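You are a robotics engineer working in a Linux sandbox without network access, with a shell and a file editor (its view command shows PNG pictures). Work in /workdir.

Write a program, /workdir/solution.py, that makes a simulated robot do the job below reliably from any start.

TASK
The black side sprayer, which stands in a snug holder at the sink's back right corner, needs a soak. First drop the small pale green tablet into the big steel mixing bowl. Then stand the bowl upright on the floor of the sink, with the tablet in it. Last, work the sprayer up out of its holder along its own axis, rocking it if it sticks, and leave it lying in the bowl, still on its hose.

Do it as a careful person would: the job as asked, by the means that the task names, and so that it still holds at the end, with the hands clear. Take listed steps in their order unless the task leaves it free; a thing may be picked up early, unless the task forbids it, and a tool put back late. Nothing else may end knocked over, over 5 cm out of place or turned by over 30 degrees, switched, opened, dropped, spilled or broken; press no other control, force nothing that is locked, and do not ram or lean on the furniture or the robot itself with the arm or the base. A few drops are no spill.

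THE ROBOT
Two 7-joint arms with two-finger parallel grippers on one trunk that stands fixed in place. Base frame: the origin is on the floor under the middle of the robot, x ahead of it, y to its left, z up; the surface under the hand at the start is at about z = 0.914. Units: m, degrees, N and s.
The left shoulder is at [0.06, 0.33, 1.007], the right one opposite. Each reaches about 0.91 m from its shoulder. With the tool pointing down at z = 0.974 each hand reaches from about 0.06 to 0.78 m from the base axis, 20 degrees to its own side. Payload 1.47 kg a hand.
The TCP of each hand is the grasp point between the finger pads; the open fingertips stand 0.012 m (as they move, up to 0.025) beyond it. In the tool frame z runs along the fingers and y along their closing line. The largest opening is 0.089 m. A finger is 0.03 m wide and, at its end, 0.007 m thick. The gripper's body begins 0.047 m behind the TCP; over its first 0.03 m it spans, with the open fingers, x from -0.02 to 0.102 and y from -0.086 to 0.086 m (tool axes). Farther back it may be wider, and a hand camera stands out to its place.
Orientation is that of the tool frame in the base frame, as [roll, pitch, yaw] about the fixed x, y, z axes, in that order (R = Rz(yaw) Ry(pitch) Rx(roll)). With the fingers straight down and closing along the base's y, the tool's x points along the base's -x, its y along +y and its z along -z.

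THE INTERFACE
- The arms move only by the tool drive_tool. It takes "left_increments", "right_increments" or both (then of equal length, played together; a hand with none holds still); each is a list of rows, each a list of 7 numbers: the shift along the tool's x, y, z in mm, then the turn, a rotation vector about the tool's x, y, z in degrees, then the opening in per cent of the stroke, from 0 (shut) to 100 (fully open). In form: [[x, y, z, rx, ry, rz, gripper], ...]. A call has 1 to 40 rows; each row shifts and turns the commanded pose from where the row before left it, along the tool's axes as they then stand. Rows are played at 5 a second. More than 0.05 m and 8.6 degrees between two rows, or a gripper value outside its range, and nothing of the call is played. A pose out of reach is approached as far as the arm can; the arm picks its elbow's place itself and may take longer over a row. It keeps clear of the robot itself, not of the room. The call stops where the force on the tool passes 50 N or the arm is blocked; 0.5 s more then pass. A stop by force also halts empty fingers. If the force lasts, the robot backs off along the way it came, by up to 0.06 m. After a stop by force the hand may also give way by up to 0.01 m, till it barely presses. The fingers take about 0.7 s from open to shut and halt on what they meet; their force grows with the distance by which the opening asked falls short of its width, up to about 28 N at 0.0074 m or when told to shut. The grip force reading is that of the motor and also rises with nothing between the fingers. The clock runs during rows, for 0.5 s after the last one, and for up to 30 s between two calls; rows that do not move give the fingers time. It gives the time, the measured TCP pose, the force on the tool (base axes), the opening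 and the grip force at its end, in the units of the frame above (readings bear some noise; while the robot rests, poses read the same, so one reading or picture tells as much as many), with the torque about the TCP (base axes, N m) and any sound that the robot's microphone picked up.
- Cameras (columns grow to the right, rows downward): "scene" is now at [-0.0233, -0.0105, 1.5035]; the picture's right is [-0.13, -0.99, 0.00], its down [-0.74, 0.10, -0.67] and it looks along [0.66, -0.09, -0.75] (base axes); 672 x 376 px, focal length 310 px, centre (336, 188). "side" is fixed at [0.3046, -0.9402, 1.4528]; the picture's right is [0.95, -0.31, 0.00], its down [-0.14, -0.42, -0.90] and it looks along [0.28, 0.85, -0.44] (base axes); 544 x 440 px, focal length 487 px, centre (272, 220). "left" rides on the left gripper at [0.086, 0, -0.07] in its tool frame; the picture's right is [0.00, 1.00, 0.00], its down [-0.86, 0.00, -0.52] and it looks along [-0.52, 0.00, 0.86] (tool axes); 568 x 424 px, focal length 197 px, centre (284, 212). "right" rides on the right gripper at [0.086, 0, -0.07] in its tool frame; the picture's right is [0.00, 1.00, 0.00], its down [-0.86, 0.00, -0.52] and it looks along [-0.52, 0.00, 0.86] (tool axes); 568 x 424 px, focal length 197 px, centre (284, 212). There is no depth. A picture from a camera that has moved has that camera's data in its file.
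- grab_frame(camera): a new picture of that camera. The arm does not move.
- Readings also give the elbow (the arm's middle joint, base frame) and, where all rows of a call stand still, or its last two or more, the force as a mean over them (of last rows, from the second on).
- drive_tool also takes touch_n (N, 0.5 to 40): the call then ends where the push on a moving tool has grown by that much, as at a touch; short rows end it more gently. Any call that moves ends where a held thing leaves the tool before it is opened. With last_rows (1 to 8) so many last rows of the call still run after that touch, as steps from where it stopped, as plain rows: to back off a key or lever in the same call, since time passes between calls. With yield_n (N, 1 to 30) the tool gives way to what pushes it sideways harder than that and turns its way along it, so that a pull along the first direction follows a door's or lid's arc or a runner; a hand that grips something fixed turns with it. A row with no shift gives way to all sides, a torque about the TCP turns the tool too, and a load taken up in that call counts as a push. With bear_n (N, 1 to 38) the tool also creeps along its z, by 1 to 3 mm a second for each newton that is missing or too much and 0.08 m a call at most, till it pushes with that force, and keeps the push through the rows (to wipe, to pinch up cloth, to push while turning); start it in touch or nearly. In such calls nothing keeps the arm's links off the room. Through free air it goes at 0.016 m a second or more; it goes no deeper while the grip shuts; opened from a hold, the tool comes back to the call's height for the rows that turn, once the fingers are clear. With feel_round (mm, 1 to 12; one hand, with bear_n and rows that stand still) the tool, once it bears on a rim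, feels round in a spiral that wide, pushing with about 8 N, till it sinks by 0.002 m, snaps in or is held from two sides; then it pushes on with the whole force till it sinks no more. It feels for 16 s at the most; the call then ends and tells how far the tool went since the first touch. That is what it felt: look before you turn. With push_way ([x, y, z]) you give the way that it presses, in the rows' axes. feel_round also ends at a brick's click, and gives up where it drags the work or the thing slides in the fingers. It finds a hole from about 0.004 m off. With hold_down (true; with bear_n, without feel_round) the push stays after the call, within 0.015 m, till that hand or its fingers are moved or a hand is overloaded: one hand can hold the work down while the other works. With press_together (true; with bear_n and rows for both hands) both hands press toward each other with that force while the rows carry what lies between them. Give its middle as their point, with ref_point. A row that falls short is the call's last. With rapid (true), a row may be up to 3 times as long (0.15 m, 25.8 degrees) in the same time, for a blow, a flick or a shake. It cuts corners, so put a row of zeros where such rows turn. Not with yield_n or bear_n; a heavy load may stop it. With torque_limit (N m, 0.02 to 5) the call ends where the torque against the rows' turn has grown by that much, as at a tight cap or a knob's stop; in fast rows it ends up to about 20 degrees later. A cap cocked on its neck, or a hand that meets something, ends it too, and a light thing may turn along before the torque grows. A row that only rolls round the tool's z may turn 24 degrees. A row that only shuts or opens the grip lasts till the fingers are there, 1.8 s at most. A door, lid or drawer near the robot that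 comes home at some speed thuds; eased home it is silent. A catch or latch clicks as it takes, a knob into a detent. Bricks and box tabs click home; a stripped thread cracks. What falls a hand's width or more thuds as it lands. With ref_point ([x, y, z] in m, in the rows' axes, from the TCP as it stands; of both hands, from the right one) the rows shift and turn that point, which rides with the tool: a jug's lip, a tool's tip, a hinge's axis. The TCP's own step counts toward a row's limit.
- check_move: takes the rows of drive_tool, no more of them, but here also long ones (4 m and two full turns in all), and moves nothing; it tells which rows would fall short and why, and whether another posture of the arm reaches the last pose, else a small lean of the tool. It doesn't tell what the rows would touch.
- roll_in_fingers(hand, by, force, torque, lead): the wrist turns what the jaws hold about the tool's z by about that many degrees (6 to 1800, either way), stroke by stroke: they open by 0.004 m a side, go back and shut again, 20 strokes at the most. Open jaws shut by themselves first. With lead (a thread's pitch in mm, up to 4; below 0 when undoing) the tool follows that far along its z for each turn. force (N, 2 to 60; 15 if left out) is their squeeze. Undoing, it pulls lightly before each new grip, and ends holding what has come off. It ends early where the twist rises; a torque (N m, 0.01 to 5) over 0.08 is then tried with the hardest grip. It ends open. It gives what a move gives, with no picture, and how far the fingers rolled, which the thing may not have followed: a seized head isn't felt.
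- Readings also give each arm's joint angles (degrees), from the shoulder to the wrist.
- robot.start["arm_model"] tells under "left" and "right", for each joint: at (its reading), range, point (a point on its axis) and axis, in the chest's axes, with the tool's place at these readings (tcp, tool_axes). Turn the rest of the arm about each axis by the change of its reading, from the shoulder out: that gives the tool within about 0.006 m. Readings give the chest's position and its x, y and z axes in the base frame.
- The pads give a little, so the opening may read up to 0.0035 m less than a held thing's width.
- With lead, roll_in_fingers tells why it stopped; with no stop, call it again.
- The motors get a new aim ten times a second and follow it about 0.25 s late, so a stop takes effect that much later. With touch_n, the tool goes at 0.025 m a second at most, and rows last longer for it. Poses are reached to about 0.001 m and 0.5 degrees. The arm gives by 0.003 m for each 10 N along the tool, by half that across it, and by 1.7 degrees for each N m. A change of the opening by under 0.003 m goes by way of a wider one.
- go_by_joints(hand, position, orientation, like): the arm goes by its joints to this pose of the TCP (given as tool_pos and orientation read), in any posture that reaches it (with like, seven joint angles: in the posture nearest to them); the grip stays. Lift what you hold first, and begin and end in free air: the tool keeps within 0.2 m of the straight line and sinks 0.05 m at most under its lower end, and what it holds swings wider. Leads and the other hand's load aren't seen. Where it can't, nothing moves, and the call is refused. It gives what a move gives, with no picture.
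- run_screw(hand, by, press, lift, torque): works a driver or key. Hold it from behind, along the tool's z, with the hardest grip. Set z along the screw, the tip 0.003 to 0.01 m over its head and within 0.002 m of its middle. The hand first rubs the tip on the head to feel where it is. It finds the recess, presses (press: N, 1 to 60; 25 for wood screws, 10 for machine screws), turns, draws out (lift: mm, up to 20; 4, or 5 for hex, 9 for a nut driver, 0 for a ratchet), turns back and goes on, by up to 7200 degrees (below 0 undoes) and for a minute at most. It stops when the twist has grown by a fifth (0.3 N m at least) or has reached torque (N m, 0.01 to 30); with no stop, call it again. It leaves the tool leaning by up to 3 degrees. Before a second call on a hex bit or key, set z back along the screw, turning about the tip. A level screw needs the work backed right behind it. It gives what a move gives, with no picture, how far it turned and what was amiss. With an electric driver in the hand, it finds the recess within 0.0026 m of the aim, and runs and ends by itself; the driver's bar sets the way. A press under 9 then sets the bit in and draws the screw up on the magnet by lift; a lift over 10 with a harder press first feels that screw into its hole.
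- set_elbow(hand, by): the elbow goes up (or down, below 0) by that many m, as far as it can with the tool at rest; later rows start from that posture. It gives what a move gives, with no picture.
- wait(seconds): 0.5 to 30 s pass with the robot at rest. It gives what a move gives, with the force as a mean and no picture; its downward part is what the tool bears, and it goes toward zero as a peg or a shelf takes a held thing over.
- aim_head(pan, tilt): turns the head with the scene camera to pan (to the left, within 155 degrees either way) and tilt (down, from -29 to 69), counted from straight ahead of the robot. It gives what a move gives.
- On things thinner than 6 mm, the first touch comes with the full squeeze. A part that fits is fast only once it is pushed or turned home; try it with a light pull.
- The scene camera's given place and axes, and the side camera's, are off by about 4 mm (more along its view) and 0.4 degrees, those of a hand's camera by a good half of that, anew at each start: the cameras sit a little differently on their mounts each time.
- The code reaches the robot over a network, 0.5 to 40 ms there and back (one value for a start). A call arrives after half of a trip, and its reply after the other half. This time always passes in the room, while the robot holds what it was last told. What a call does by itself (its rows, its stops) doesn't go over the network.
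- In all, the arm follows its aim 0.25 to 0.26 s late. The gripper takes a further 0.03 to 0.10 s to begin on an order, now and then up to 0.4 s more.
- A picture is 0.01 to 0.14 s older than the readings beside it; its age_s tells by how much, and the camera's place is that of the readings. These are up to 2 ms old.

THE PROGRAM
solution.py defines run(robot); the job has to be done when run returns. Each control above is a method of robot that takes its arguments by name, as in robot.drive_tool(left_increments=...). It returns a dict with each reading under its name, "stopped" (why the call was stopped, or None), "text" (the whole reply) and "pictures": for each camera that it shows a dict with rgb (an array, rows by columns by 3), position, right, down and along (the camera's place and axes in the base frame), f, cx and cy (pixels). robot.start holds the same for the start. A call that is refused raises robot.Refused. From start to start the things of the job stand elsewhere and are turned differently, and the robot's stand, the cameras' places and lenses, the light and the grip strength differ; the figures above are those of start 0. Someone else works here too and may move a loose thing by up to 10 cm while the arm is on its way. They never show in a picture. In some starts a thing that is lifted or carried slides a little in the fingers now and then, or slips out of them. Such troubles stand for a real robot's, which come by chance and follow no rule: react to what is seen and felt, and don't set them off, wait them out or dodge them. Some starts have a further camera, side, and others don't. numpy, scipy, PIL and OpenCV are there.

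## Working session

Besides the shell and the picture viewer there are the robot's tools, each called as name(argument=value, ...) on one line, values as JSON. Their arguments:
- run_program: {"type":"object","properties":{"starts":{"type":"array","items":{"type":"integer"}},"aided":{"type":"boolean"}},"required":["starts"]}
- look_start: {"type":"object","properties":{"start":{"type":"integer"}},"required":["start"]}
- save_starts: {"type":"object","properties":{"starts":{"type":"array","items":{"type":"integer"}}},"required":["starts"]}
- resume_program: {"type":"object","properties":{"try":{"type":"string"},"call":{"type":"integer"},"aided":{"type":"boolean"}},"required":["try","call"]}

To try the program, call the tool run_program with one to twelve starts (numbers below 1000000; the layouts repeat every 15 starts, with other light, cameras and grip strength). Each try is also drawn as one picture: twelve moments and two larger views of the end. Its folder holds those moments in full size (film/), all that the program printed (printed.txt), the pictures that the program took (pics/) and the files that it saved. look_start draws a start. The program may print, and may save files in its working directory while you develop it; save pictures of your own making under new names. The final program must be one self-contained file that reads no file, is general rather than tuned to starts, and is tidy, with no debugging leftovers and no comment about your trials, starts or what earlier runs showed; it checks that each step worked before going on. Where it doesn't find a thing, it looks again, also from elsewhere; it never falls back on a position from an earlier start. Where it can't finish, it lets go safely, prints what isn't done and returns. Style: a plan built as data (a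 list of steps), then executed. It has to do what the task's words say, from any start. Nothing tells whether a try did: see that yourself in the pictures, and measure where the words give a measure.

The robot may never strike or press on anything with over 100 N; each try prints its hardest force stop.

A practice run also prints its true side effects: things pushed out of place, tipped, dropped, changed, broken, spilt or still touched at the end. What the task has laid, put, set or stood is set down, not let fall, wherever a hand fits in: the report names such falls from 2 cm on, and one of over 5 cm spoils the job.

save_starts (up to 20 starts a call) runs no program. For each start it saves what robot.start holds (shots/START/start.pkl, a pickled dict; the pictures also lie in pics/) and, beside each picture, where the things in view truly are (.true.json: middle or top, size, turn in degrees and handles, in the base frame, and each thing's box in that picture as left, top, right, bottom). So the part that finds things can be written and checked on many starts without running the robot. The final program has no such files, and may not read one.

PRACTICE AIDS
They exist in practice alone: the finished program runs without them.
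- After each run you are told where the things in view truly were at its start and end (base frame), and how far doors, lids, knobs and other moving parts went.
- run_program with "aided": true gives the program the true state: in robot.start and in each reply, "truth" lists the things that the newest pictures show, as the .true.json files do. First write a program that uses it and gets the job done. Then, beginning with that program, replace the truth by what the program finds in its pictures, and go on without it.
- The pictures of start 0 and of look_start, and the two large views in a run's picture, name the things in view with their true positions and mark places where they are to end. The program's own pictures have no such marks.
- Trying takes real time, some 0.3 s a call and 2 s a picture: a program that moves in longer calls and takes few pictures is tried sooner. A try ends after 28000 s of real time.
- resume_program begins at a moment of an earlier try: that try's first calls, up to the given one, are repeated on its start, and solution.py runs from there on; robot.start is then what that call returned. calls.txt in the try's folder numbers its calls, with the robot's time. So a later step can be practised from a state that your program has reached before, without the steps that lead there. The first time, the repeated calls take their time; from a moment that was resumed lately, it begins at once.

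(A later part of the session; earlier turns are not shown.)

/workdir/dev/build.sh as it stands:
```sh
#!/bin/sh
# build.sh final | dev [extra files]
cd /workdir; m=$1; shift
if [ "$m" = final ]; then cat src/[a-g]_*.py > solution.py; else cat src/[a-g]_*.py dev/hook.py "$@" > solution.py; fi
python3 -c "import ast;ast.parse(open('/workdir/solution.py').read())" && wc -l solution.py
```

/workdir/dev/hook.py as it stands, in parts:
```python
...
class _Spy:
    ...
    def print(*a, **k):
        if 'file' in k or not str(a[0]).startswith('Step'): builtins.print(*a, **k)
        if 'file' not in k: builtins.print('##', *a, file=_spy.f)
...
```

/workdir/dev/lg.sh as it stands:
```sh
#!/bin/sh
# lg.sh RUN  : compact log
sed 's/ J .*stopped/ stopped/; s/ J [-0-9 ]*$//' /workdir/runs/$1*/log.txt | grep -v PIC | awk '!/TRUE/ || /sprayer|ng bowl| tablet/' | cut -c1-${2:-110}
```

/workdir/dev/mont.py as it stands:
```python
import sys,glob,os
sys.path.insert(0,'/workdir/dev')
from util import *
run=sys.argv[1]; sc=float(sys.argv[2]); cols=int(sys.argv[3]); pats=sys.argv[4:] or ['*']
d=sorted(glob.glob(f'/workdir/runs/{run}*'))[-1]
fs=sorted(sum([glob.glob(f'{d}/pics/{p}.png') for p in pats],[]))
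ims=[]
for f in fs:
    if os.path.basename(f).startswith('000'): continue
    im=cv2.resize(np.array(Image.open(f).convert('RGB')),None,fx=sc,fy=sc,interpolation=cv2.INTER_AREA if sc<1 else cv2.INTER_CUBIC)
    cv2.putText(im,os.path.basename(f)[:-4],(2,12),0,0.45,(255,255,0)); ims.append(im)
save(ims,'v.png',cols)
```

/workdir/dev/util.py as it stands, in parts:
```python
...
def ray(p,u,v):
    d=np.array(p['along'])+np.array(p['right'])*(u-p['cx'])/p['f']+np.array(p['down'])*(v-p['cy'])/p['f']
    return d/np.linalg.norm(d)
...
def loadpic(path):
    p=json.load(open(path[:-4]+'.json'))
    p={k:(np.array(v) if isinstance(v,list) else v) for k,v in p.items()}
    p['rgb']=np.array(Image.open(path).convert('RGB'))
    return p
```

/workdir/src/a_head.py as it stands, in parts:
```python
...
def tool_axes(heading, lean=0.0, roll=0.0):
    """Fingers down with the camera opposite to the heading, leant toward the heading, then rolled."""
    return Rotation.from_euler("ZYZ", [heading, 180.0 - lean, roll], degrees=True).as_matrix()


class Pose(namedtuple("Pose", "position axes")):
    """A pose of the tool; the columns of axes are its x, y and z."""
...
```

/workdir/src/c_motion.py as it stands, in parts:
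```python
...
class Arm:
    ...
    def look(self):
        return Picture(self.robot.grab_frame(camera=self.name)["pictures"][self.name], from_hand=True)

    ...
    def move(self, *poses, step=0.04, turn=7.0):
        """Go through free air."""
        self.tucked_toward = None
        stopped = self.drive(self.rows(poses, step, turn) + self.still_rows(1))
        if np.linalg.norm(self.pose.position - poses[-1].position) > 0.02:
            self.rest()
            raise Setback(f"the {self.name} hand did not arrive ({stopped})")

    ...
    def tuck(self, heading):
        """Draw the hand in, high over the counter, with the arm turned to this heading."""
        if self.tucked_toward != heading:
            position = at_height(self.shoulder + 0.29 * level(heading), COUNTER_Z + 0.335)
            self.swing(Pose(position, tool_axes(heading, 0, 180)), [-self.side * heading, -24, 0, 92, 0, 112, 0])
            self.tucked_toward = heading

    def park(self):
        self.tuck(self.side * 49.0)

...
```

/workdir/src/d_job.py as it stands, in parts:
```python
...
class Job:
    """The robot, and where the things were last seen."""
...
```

run_program(starts=[12,13,22], aided=true)

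```text
start 12: the program ran to its end; ended at 224 s after 123 calls; force stops 0; side effects: none; picture: runs/010_start12/film.png
truly, at the start (base frame, m): dishwasher tablet middle [0.394, -0.583, 0.921], turned 158.0 degrees; steel mixing bowl middle [0.624, -0.272, 0.976], turned 7.0 degrees; sink top [0.64, 0.35, 0.695], turned -90.0 degrees; side sprayer middle [0.917, 0.039, 0.999], turned -90.0 degrees
truly, at the end (base frame, m): dishwasher tablet middle [0.644, 0.297, 0.706], turned -156.0 degrees; steel mixing bowl middle [0.614, 0.3, 0.757], turned 10.0 degrees; sink top [0.64, 0.35, 0.695], turned -90.0 degrees; side sprayer middle [0.636, 0.255, 0.757], turned -22.0 degrees
truly, parts that move: sprayer trigger slides from 0 (shut) to 5 (open) mm: -0 at the start, -0 to -0 on the way, -0 at the end; dishwasher power button slides from 0 (shut) to 3 (open) mm: -0 at the start, -0 to -0 on the way, -0 at the end; dishwasher start button slides from 0 (shut) to 3 (open) mm: -0 at the start, -0 to -0 on the way, -0 at the end; tap temperature dial turns from 0 (shut) to 75 (open) degrees: 0 at the start, 0 to 0 on the way, 0 at the end; tap lever turns from 0 (shut) to 56 (open) degrees: 0 at the start, 0 to 0 on the way, 0 at the end; soap pump slides from 0 (shut) to 14 (open) mm: -0 at the start, -0 to -0 on the way, -0 at the end; right sink door turns from 0 (shut) to 120 (open) degrees: 0 at the start, 0 to 0 on the way, 0 at the end
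The sprayer lies in the bowl in the sink, with the tablet.

start 13: the program ran to its end; ended at 256 s after 144 calls; force stops 0; side effects: none; picture: runs/010_start13/film.png
truly, at the start (base frame, m): dishwasher tablet middle [0.377, -0.365, 0.921], turned -137.0 degrees; steel mixing bowl middle [0.596, -0.212, 0.976], turned 79.0 degrees; sink top [0.49, 0.35, 0.695], turned -90.0 degrees; side sprayer middle [0.767, 0.039, 0.999], turned -90.0 degrees; sprayer trigger middle [0.731, 0.031, 1.032], slid to -0.0 (shut 0.0, open 0.005)
truly, at the end (base frame, m): dishwasher tablet middle [0.474, 0.299, 0.706], turned -80.0 degrees; steel mixing bowl middle [0.46, 0.306, 0.757], turned 74.0 degrees; sink top [0.49, 0.35, 0.695], turned -90.0 degrees; side sprayer middle [0.481, 0.264, 0.76], turned 63.0 degrees
truly, parts that move: sprayer trigger slides from 0 (shut) to 5 (open) mm: -0 at the start, -0 to -0 on the way, -0 at the end; dishwasher power button slides from 0 (shut) to 3 (open) mm: -0 at the start, -0 to -0 on the way, -0 at the end; dishwasher start button slides from 0 (shut) to 3 (open) mm: -0 at the start, -0 to -0 on the way, -0 at the end; tap temperature dial turns from 0 (shut) to 75 (open) degrees: 0 at the start, 0 to 0 on the way, 0 at the end; tap lever turns from 0 (shut) to 56 (open) degrees: 0 at the start, 0 to 0 on the way, 0 at the end; soap pump slides from 0 (shut) to 14 (open) mm: -0 at the start, -0 to -0 on the way, -0 at the end; right sink door turns from 0 (shut) to 120 (open) degrees: 0 at the start, 0 to 0 on the way, 0 at the end
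Setback: the right hand did not arrive (stopped in row 13 (right hand): the arm was blocked (hand on something outside); the commanded pose is now the measured one)
Setback: the right hand did not arrive (stopped in row 13 (right hand): the arm was blocked (hand on something outside); the commanded pose is now the measured one)
Setback: the right hand did not arrive (stopped in row 13 (right hand): the arm was blocked (hand on something outside); the commanded pose is now the measured one)
Setback: the right hand did not arrive (stopped in row 4 (right hand): the arm was blocked; the commanded pose is now the measured one)
Setback: the right arm did not arrive (stopped (right hand): the arm was blocked; the commanded pose is now the measured one)
Setback: the right arm did not arrive (stopped (right hand): the arm was blocked; the commanded pose is now the measured one)
The sprayer lies in the bowl in the sink, with the tablet.

start 22: the program ran to its end; ended at 198 s after 110 calls; force stops 0; side effects: none; picture: runs/010_start22/film.png
truly, at the start (base frame, m): dishwasher tablet middle [0.434, -0.382, 0.921], turned 168.0 degrees; steel mixing bowl middle [0.48, -0.19, 0.976], turned -168.0 degrees; sink top [0.64, 0.35, 0.695], turned -90.0 degrees; side sprayer middle [0.917, 0.039, 0.999], turned -90.0 degrees
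truly, at the end (base frame, m): dishwasher tablet middle [0.636, 0.296, 0.706], turned -39.0 degrees; steel mixing bowl middle [0.617, 0.301, 0.757], turned -169.0 degrees; sink top [0.64, 0.35, 0.695], turned -90.0 degrees; side sprayer middle [0.643, 0.251, 0.76], turned -3.0 degrees
truly, parts that move: dishwasher power button slides from 0 (shut) to 3 (open) mm: -0 at the start, -0 to -0 on the way, -0 at the end; dishwasher start button slides from 0 (shut) to 3 (open) mm: -0 at the start, -0 to -0 on the way, -0 at the end; tap temperature dial turns from 0 (shut) to 75 (open) degrees: 0 at the start, 0 to 0 on the way, 0 at the end; tap lever turns from 0 (shut) to 56 (open) degrees: 0 at the start, 0 to 0 on the way, 0 at the end; soap pump slides from 0 (shut) to 14 (open) mm: -0 at the start, -0 to -0 on the way, -0 at the end; sprayer trigger slides from 0 (shut) to 5 (open) mm: -0 at the start, -0 to -0 on the way, -0 at the end; right sink door turns from 0 (shut) to 120 (open) degrees: 0 at the start, 0 to 0 on the way, 0 at the end
The sprayer lies in the bowl in the sink, with the tablet.
```

```bash
cd /workdir && sed 's/ T [^w]*w/ w/' runs/010_start13/log.txt | grep -v -e PIC -e TRUE | cut -c1-150 | sed -n 8,22p; echo; sed 's/ T [^w]*w/ w/' runs/010_start13/log.txt | grep -e blocked | grep -v '##' | cut -c1-130; for s in 12 13 22; do echo == $s; dev/lg.sh 010_start$s 90 | tail -n 24 | grep -v find_ ; done
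```

```text
8 17.4 r d 581 -214 1119 | -180 0 12 F 0.0 -0.8 -0.6 w88.9 J 12 13 1 75 -0 92 0 the right wrist leant on something, up to 54 N hardest press of base, 
9 18.7 r d 581 -214 1119 | -180 0 12 F 0.3 0.2 -0.4 w88.9 J 12 13 1 75 -0 92 0 hardest press of base, trunk or arm so far: 54 N stops so far: 1
## Setback: the right hand did not arrive (stopped in row 13 (right hand): the arm was blocked (hand on something outside); the commanded pose is now 
## Step: find the sink and the bowl
10 20.6 r g 249 -549 1249 | -180 0 -49 F -1.0 0.5 0.2 w88.9 J -47 -25 -1 93 -0 112 1 hardest press of base, trunk or arm so far: 54 N stops so far: 1
    find_bowl [ 0.601 -0.213  0.914] 0.71
    find_bowl [0.38  0.157 0.695] 0.37
13 24.1 r g 343 -268 1249 | -180 0 12 F -0.1 0.3 0.5 w88.9 J 12 -24 0 92 0 112 -0 hardest press of base, trunk or arm so far: 54 N stops so far: 1
14 28.0 r d 581 -215 1120 | -180 0 12 F 0.3 -0.4 0.4 w88.9 J 12 13 1 76 -0 92 0 the right wrist leant on something, up to 49 N hardest press of base, 
15 29.3 r d 581 -215 1120 | -180 0 12 F -0.6 0.4 0.0 w88.9 J 12 13 1 76 -0 92 0 hardest press of base, trunk or arm so far: 54 N stops so far: 2
## Setback: the right hand did not arrive (stopped in row 13 (right hand): the arm was blocked (hand on something outside); the commanded pose is now 
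## Step: find the sink and the bowl
16 32.0 r g 252 -549 1249 | -180 0 -49 F -0.2 0.3 -0.1 w88.9 J -47 -24 -1 92 -0 112 1 hardest press of base, trunk or arm so far: 54 N stops so far: 2
    find_bowl [ 0.601 -0.213  0.914] 0.71
    find_bowl [0.38  0.157 0.695] 0.37

8 17.4 r d 581 -214 1119 | -180 0 12 F 0.0 -0.8 -0.6 w88.9 J 12 13 1 75 -0 92 0 the right wrist leant on something, up to 54 N har
14 28.0 r d 581 -215 1120 | -180 0 12 F 0.3 -0.4 0.4 w88.9 J 12 13 1 76 -0 92 0 the right wrist leant on something, up to 49 N har
20 40.0 r d 581 -215 1118 | -180 0 12 F 0.1 -0.1 0.0 w88.9 J 12 13 1 76 -0 92 0 the right wrist leant on something, up to 25 N har
26 50.7 r d 582 -214 1118 | 180 -0 12 F -0.1 0.8 0.5 w88.9 J 11 13 2 76 -0 91 0 the right wrist leant on something, up to 56 N har
46 81.1 r d 593 -218 1115 | -180 -0 10 F -0.3 0.4 -0.7 w34.1 J -1 16 16 74 -4 91 4 the right wrist leant on something, up to 36 N 
54 96.9 r d 593 -216 1094 | -180 0 12 F -0.1 -0.5 -0.4 w49.1 J -1 15 16 78 -4 88 2 the right wrist leant on something, up to 20 N 
57 100.4 r d 592 -216 1096 | -180 0 12 F -0.5 -0.6 -0.6 w57.8 J -1 15 16 77 -4 89 2 the right wrist leant on something, up to 31 N
58 101.3 r g 581 -249 1109 | 179 1 9 F 0.2 0.5 -0.6 w57.8 J -3 12 14 79 -4 90 2 the right wrist leant on something, up to 108 N ha
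59 102.2 r g 576 -258 1115 | 179 1 8 F -1.6 -0.8 1.8 w57.8 J -3 11 14 79 -3 91 2 the right wrist leant on something, up to 29 N ha
64 112.9 r d 582 -214 1116 | 180 -0 12 F -0.5 -0.6 -0.8 w57.8 J 12 13 1 76 -0 91 0 the right wrist leant on something, up to 51 N 
== 12
      TRUE sprayer [0.609, 0.28, 0.767] yaw 22.0 tilt 115 [0.69, 0.843]
112 203.4 l d 621 290 771 | 159 -32 -44 F 3.3 -2.5 0.8 T -0.04 -0.02 0.04 w35.4
      TRUE sprayer [0.609, 0.28, 0.766] yaw 22.0 tilt 115 [0.69, 0.843]
113 204.8 l dt 622 289 768 | 159 -32 -45 F 3.5 -3.1 0.2 T -0.05 -0.05 -0.01 w35.4 stopped 
      TRUE sprayer [0.61, 0.279, 0.763] yaw 21.0 tilt 116 [0.686, 0.841]
114 206.0 l d 622 289 768 | 159 -32 -45 F 3.4 -2.1 1.1 T -0.02 -0.03 0.06 w35.4
115 207.4 l dt 623 288 766 | 159 -32 -45 F 2.6 -2.9 1.4 T -0.05 -0.04 0.01 w35.4 stopped i
      TRUE sprayer [0.611, 0.279, 0.762] yaw 21.0 tilt 117 [0.684, 0.84]
116 208.5 l d 622 289 767 | 159 -31 -44 F 3.6 -1.5 2.0 T -0.05 -0.07 0.03 w35.4
      TRUE sprayer [0.61, 0.279, 0.763] yaw 21.0 tilt 116 [0.686, 0.841]
117 209.8 l dt 623 289 767 | 159 -31 -44 F 3.1 -3.4 0.2 T 0.00 -0.03 0.01 w35.4 stopped in
      TRUE sprayer [0.611, 0.279, 0.762] yaw 21.0 tilt 117 [0.684, 0.84]
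118 211.0 l d 622 290 768 | 159 -31 -44 F 4.0 -3.8 1.6 T -0.04 -0.01 0.02 w35.4
      TRUE sprayer [0.61, 0.28, 0.764] yaw 21.0 tilt 117 [0.686, 0.841]
119 213.1 l d 622 290 769 | 159 -31 -44 F 0.1 0.3 -0.8 T -0.02 0.00 -0.02 w62.4
      TRUE  tablet [0.644, 0.297, 0.706] yaw -156.0 tilt 0 [0.699, 0.714]
      TRUE sprayer [0.636, 0.255, 0.757] yaw -22.0 tilt 135 [0.675, 0.839]
120 217.5 l d 549 362 1112 | 158 -31 -44 F -0.3 0.1 -0.3 T -0.01 0.00 0.01 w62.4
121 220.2 l d 549 302 1114 | -180 -12 -3 F -0.2 -0.5 -0.9 T 0.06 0.04 -0.01 w62.4
    sprayer_lies_in True
## Step: take the hands clear
123 224.1 l g 250 548 1250 | -180 -0 49 F 0.0 0.8 -0.5 T 0.00 0.01 -0.01 w62.4
## The sprayer lies in the bowl in the sink, with the tablet.
== 13
134 239.3 l dt 473 293 773 | 159 -32 -44 F 3.7 -3.5 1.8 T -0.05 -0.03 0.06 w35.7 stopped i
      TRUE sprayer [0.466, 0.285, 0.761] yaw 36.0 tilt 116 [0.687, 0.835]
135 240.4 l d 473 293 773 | 159 -32 -44 F 3.4 -2.4 1.9 T -0.05 -0.02 0.02 w35.7 J 21 18 -3
136 241.8 l dt 473 293 772 | 159 -32 -44 F 4.3 -3.4 1.9 T -0.02 -0.02 0.02 w35.7 stopped i
      TRUE sprayer [0.466, 0.284, 0.76] yaw 36.0 tilt 117 [0.686, 0.835]
137 242.9 l d 473 294 772 | 159 -31 -44 F 3.3 -3.7 1.7 T -0.04 -0.05 0.00 w35.7 J 21 18 -3
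      TRUE sprayer [0.465, 0.285, 0.761] yaw 36.0 tilt 116 [0.687, 0.835]
138 244.2 l dt 473 293 771 | 159 -31 -44 F 3.0 -4.2 3.0 T -0.03 0.01 0.04 w35.7 stopped in
      TRUE  tablet [0.452, 0.302, 0.706] yaw -83.0 tilt 0 [0.699, 0.714]
      TRUE ng bowl [0.46, 0.306, 0.757] yaw 74.0 tilt 0 [0.695, 0.82]
      TRUE sprayer [0.466, 0.284, 0.759] yaw 36.0 tilt 117 [0.685, 0.834]
139 245.4 l d 473 294 772 | 158 -31 -43 F 5.0 -4.4 2.1 T 0.01 -0.03 0.02 w35.7 J 21 18 -31
      TRUE sprayer [0.466, 0.285, 0.76] yaw 37.0 tilt 117 [0.686, 0.835]
140 247.4 l d 474 293 772 | 158 -31 -43 F 0.3 0.4 -0.1 T 0.01 -0.04 -0.02 w62.5 J 21 18 -3
      TRUE  tablet [0.474, 0.299, 0.706] yaw -80.0 tilt 0 [0.699, 0.714]
      TRUE sprayer [0.482, 0.265, 0.76] yaw 60.0 tilt 120 [0.685, 0.836]
141 251.5 l d 391 360 1113 | 158 -31 -43 F -0.4 -1.3 -0.2 T 0.01 -0.03 0.01 w62.5 J 12 -30
      TRUE sprayer [0.481, 0.264, 0.76] yaw 63.0 tilt 120 [0.683, 0.837]
142 254.3 l d 395 300 1113 | -180 -13 -5 F 0.2 0.2 -0.5 T -0.01 -0.03 0.04 w62.5 J -5 -38 
    sprayer_lies_in True
## Step: take the hands clear
144 256.2 l g 250 549 1249 | 180 -0 49 F -0.8 -0.3 -0.5 T 0.06 0.01 0.04 w62.5 J -47 -25 -
## The sprayer lies in the bowl in the sink, with the tablet.
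== 22
100 179.1 l dt 628 281 779 | 158 -32 -44 F 3.0 -3.5 0.9 T -0.05 -0.08 0.03 w36.2 stopped i
      TRUE sprayer [0.616, 0.27, 0.771] yaw 24.0 tilt 116 [0.694, 0.848]
101 180.2 l d 628 282 779 | 158 -32 -44 F 4.8 -3.5 1.9 T -0.08 -0.02 0.03 w36.2
      TRUE sprayer [0.616, 0.271, 0.771] yaw 24.0 tilt 116 [0.694, 0.848]
102 181.6 l dt 628 279 776 | 158 -32 -44 F 3.3 -2.6 1.7 T -0.02 -0.03 0.04 w36.2 stopped i
      TRUE sprayer [0.617, 0.268, 0.768] yaw 24.0 tilt 117 [0.69, 0.846]
103 182.7 l d 628 279 776 | 158 -32 -44 F 2.8 -3.3 0.9 T -0.04 -0.03 0.04 w36.2
104 184.1 l dt 629 279 775 | 158 -32 -44 F 3.6 -3.0 1.6 T -0.04 -0.02 0.00 w36.2 stopped i
      TRUE sprayer [0.618, 0.268, 0.767] yaw 24.0 tilt 118 [0.688, 0.846]
105 185.2 l d 629 280 775 | 158 -31 -44 F 3.5 -4.5 1.9 T -0.03 -0.04 0.05 w36.2
      TRUE sprayer [0.617, 0.269, 0.768] yaw 24.0 tilt 118 [0.689, 0.846]
106 187.4 l d 630 279 776 | 158 -31 -44 F 1.0 -0.1 0.8 T 0.00 -0.02 0.02 w62.7
      TRUE  tablet [0.634, 0.294, 0.706] yaw -39.0 tilt 0 [0.699, 0.714]
      TRUE ng bowl [0.617, 0.301, 0.757] yaw -169.0 tilt 0 [0.695, 0.82]
      TRUE sprayer [0.642, 0.25, 0.761] yaw 5.0 tilt 132 [0.674, 0.848]
107 191.5 l d 553 346 1113 | 158 -31 -44 F 0.0 0.2 -0.1 T 0.01 -0.01 -0.02 w62.7
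      TRUE  tablet [0.636, 0.296, 0.706] yaw -39.0 tilt 0 [0.699, 0.714]
      TRUE sprayer [0.643, 0.251, 0.76] yaw -3.0 tilt 133 [0.674, 0.846]
108 194.2 l d 556 296 1114 | -180 -13 -4 F 0.1 0.2 -0.3 T 0.01 -0.03 0.01 w62.7
    sprayer_lies_in True
## Step: take the hands clear
110 197.9 l g 250 549 1249 | -180 -0 49 F 0.6 0.4 -0.3 T -0.03 -0.01 0.02 w62.7
## The sprayer lies in the bowl in the sink, with the tablet.
```

View /workdir/runs/010_start13/film.png

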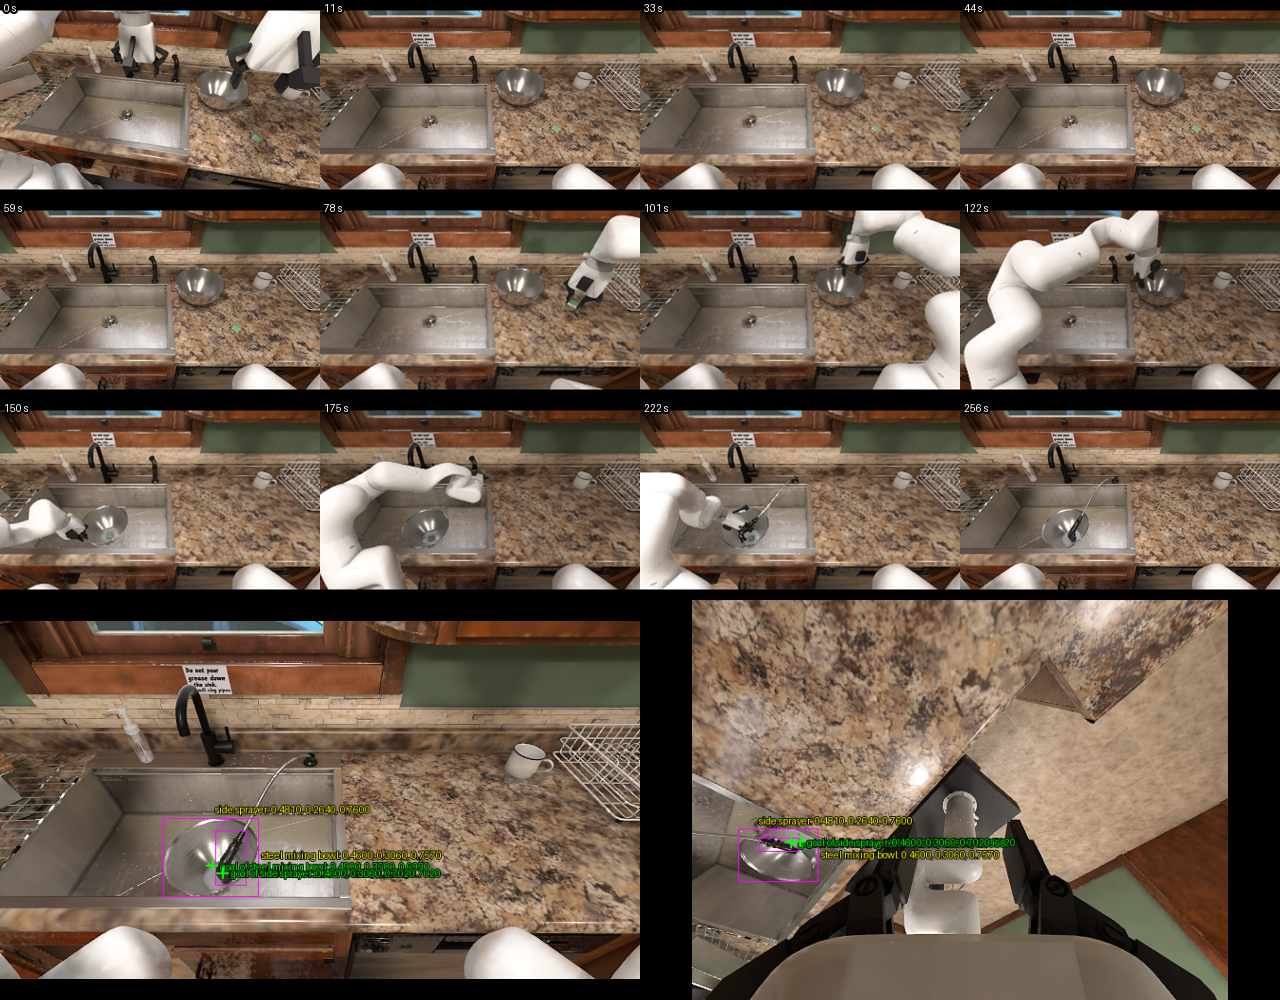

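```bash
cd /workdir && cat > dev/x2.py <<'E'
def _dev_run(robot):
    job=Job(robot)
    for a in job.arms: a.tuck(a.side*80)
    for pan,tilt in ((-20,15),(30,15),(-60,25),(70,30)):
        robot.aim_head(pan=pan,tilt=tilt); robot.grab_frame(camera='scene')
    a=job.left; a.tuck(-20)
    a.move(Pose(np.array([0.5,0.1,1.25]),tool_axes(-45,110,180))); a.look(); a.park()
    a=job.right; a.tuck(-10)
    a.move(Pose(np.array([0.47,-0.4,1.15]),tool_axes(25,110,180))); a.look()
E
dev/build.sh dev dev/x2.py
```

```text
1001 solution.py
```

resume_program(try="010_start13", call=2, aided=true)

```text
start 13: the program ran to its end; ended at 36 s after 17 calls; force stops 0; side effects: none; picture: runs/011_start13/film.png
truly, at the start (base frame, m): dishwasher tablet middle [0.377, -0.365, 0.921], turned -137.0 degrees; steel mixing bowl middle [0.596, -0.212, 0.976], turned 79.0 degrees; sink top [0.49, 0.35, 0.695], turned -90.0 degrees; side sprayer middle [0.767, 0.039, 0.999], turned -90.0 degrees; sprayer trigger middle [0.731, 0.031, 1.032], slid to -0.0 (shut 0.0, open 0.005)
truly, at the end (base frame, m): dishwasher tablet middle [0.377, -0.365, 0.921], turned -137.0 degrees; steel mixing bowl middle [0.596, -0.212, 0.976], turned 79.0 degrees; sink top [0.49, 0.35, 0.695], turned -90.0 degrees; side sprayer middle [0.767, 0.039, 0.999], turned -90.0 degrees; enamel mug middle [0.7, -0.65, 0.954], turned -130.0 degrees; arrow card middle [0.735, -0.238, 1.402], turned 180.0 degrees
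truly, parts that move: sprayer trigger slides from 0 (shut) to 5 (open) mm: -0 at the start, -0 to -0 on the way, -0 at the end; tap lever turns from 0 (shut) to 56 (open) degrees: 0 at the start, 0 to 0 on the way, 0 at the end; tap temperature dial turns from 0 (shut) to 75 (open) degrees: 0 at the start, 0 to 0 on the way, 0 at the end
```

```bash
cd /workdir && python3 dev/mont.py 011 0.95 3; ls runs/011*/pics/*.png
```

```text
runs/011_start13/pics/007_scene.png
runs/011_start13/pics/009_scene.png
runs/011_start13/pics/011_scene.png
runs/011_start13/pics/013_scene.png
runs/011_start13/pics/017_left.png
runs/011_start13/pics/022_right.png
```

View /workdir/v.png

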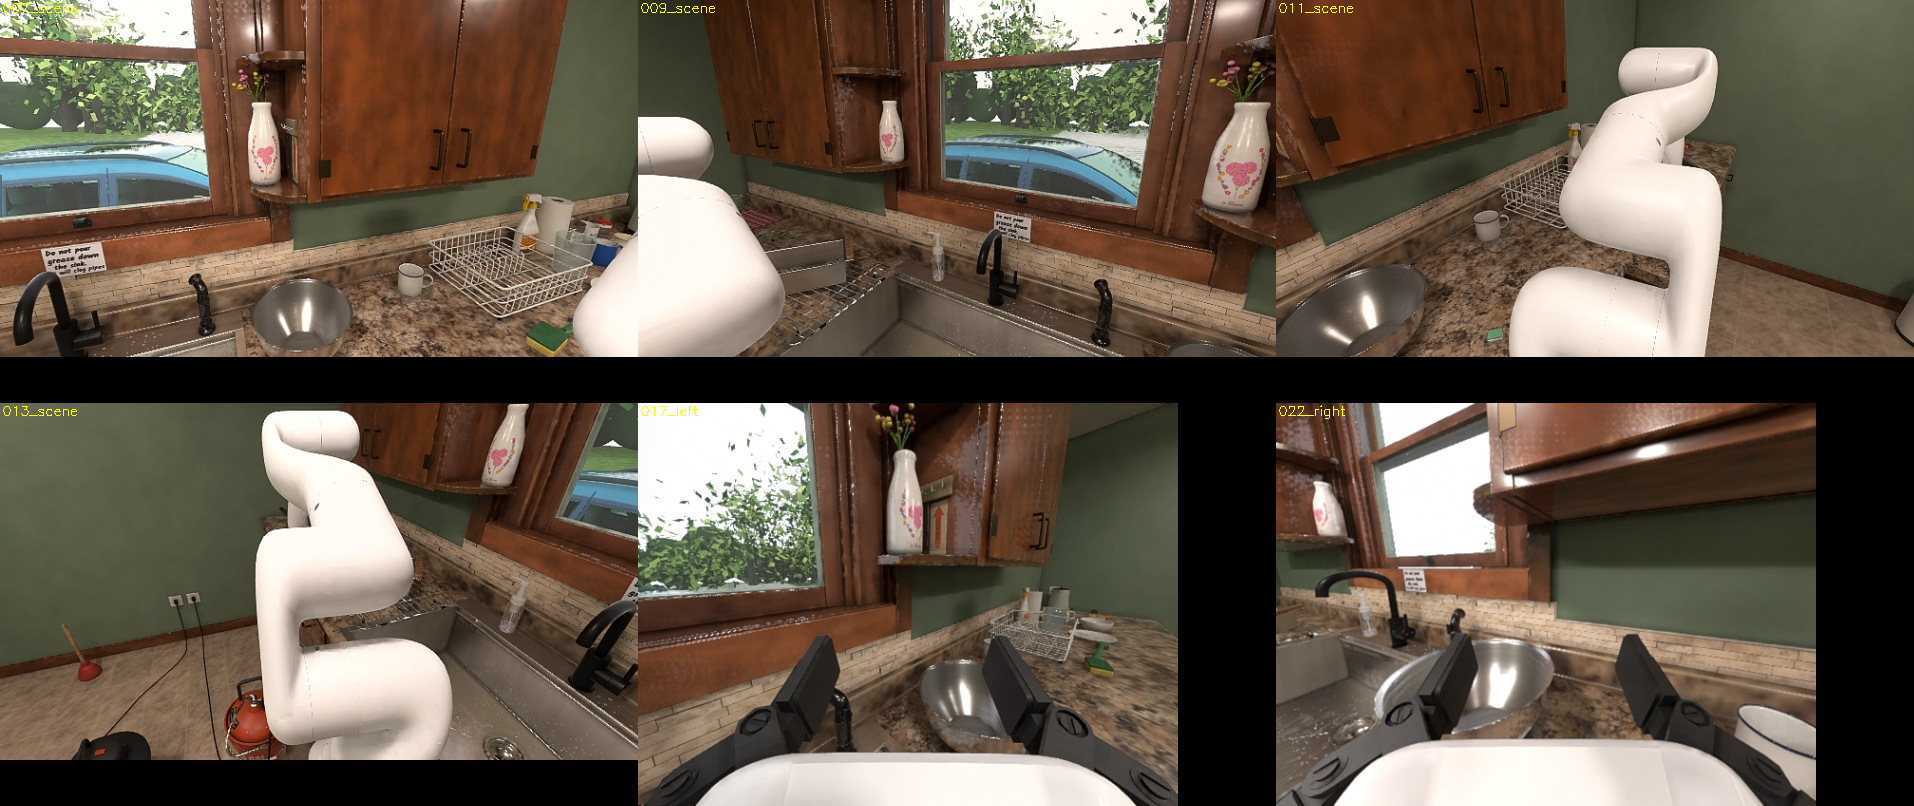

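```bash
cd /workdir && python3 - <<'E'
import sys; sys.path.insert(0,'/workdir/dev')
from util import *
P={n:loadpic(f'/workdir/runs/011_start13/pics/{f}.png') for n,f in ((7,'007_scene'),(17,'017_left'),(22,'022_right'))}
off={7:(0,0),17:(638,403),22:(1276,403)}
def tri(**k):
    A=0;b=0
    for n,(u,v) in k.items():
        n=int(n[1:]); d=ray(P[n],(u-off[n][0])/.95,(v-off[n][1])/.95); M=np.eye(3)-np.outer(d,d); A=A+M; b=b+M@P[n]['position']
    return (np.linalg.solve(A,b)-[0.49,0.35,0]).round(3)
print('corner',tri(p7=(305,205),p17=(981,561),p22=(1491,493)))
print('door',tri(p7=(320,198),p17=(992,558),p22=(1505,471)))
print('handle',tri(p7=(441,169),p17=(1040,549)))
print('vase',tri(p7=(265,183),p17=(904,553)))
for n,(u,v),z in (('rack fl',(482,284),1.02),('rack bl',(430,240),1.02),('rack foot',(503,317),.914),('mug',(410,294),.914),('sponge',(540,350),.914)):
    d=ray(P[7],u/.95,v/.95); print(n,(P[7]['position']+d*(z-P[7]['position'][2])/d[2]-[0.49,0.35,0]).round(3))
E
for r in runs/006* runs/008* runs/010_start12 runs/010_start22; do echo $r $(grep -c -e leant -e blocked $r/log.txt); done; grep -h 'leant' runs/010_start13/log.txt | head -1 | cut -c90-
```

```text
corner [ 0.129 -0.586  1.317]
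door [ 0.119 -0.621  1.33 ]
handle [ 0.088 -0.949  1.376]
vase [ 0.273 -0.503  1.339]
rack fl [ 0.04  -1.108  1.02 ]
rack bl [ 0.327 -1.159  1.02 ]
rack foot [ 0.    -1.17   0.914]
mug [ 0.19  -0.97   0.914]
sponge [-0.122 -1.151  0.914]
runs/006_start0 0
runs/006_start1 0
runs/006_start11 0
runs/006_start12 0
runs/006_start3 0
runs/006_start4 0
runs/008_start11 0
runs/008_start3 0
runs/010_start12 0
runs/010_start22 0
-0 92 0 the right wrist leant on something, up to 54 N hardest press of base, trunk or arm so far: 54 N stops so far: 1 stopped in row 13 (right hand): the arm was blocked (hand on something outside); the commanded pose is now the measured 
```

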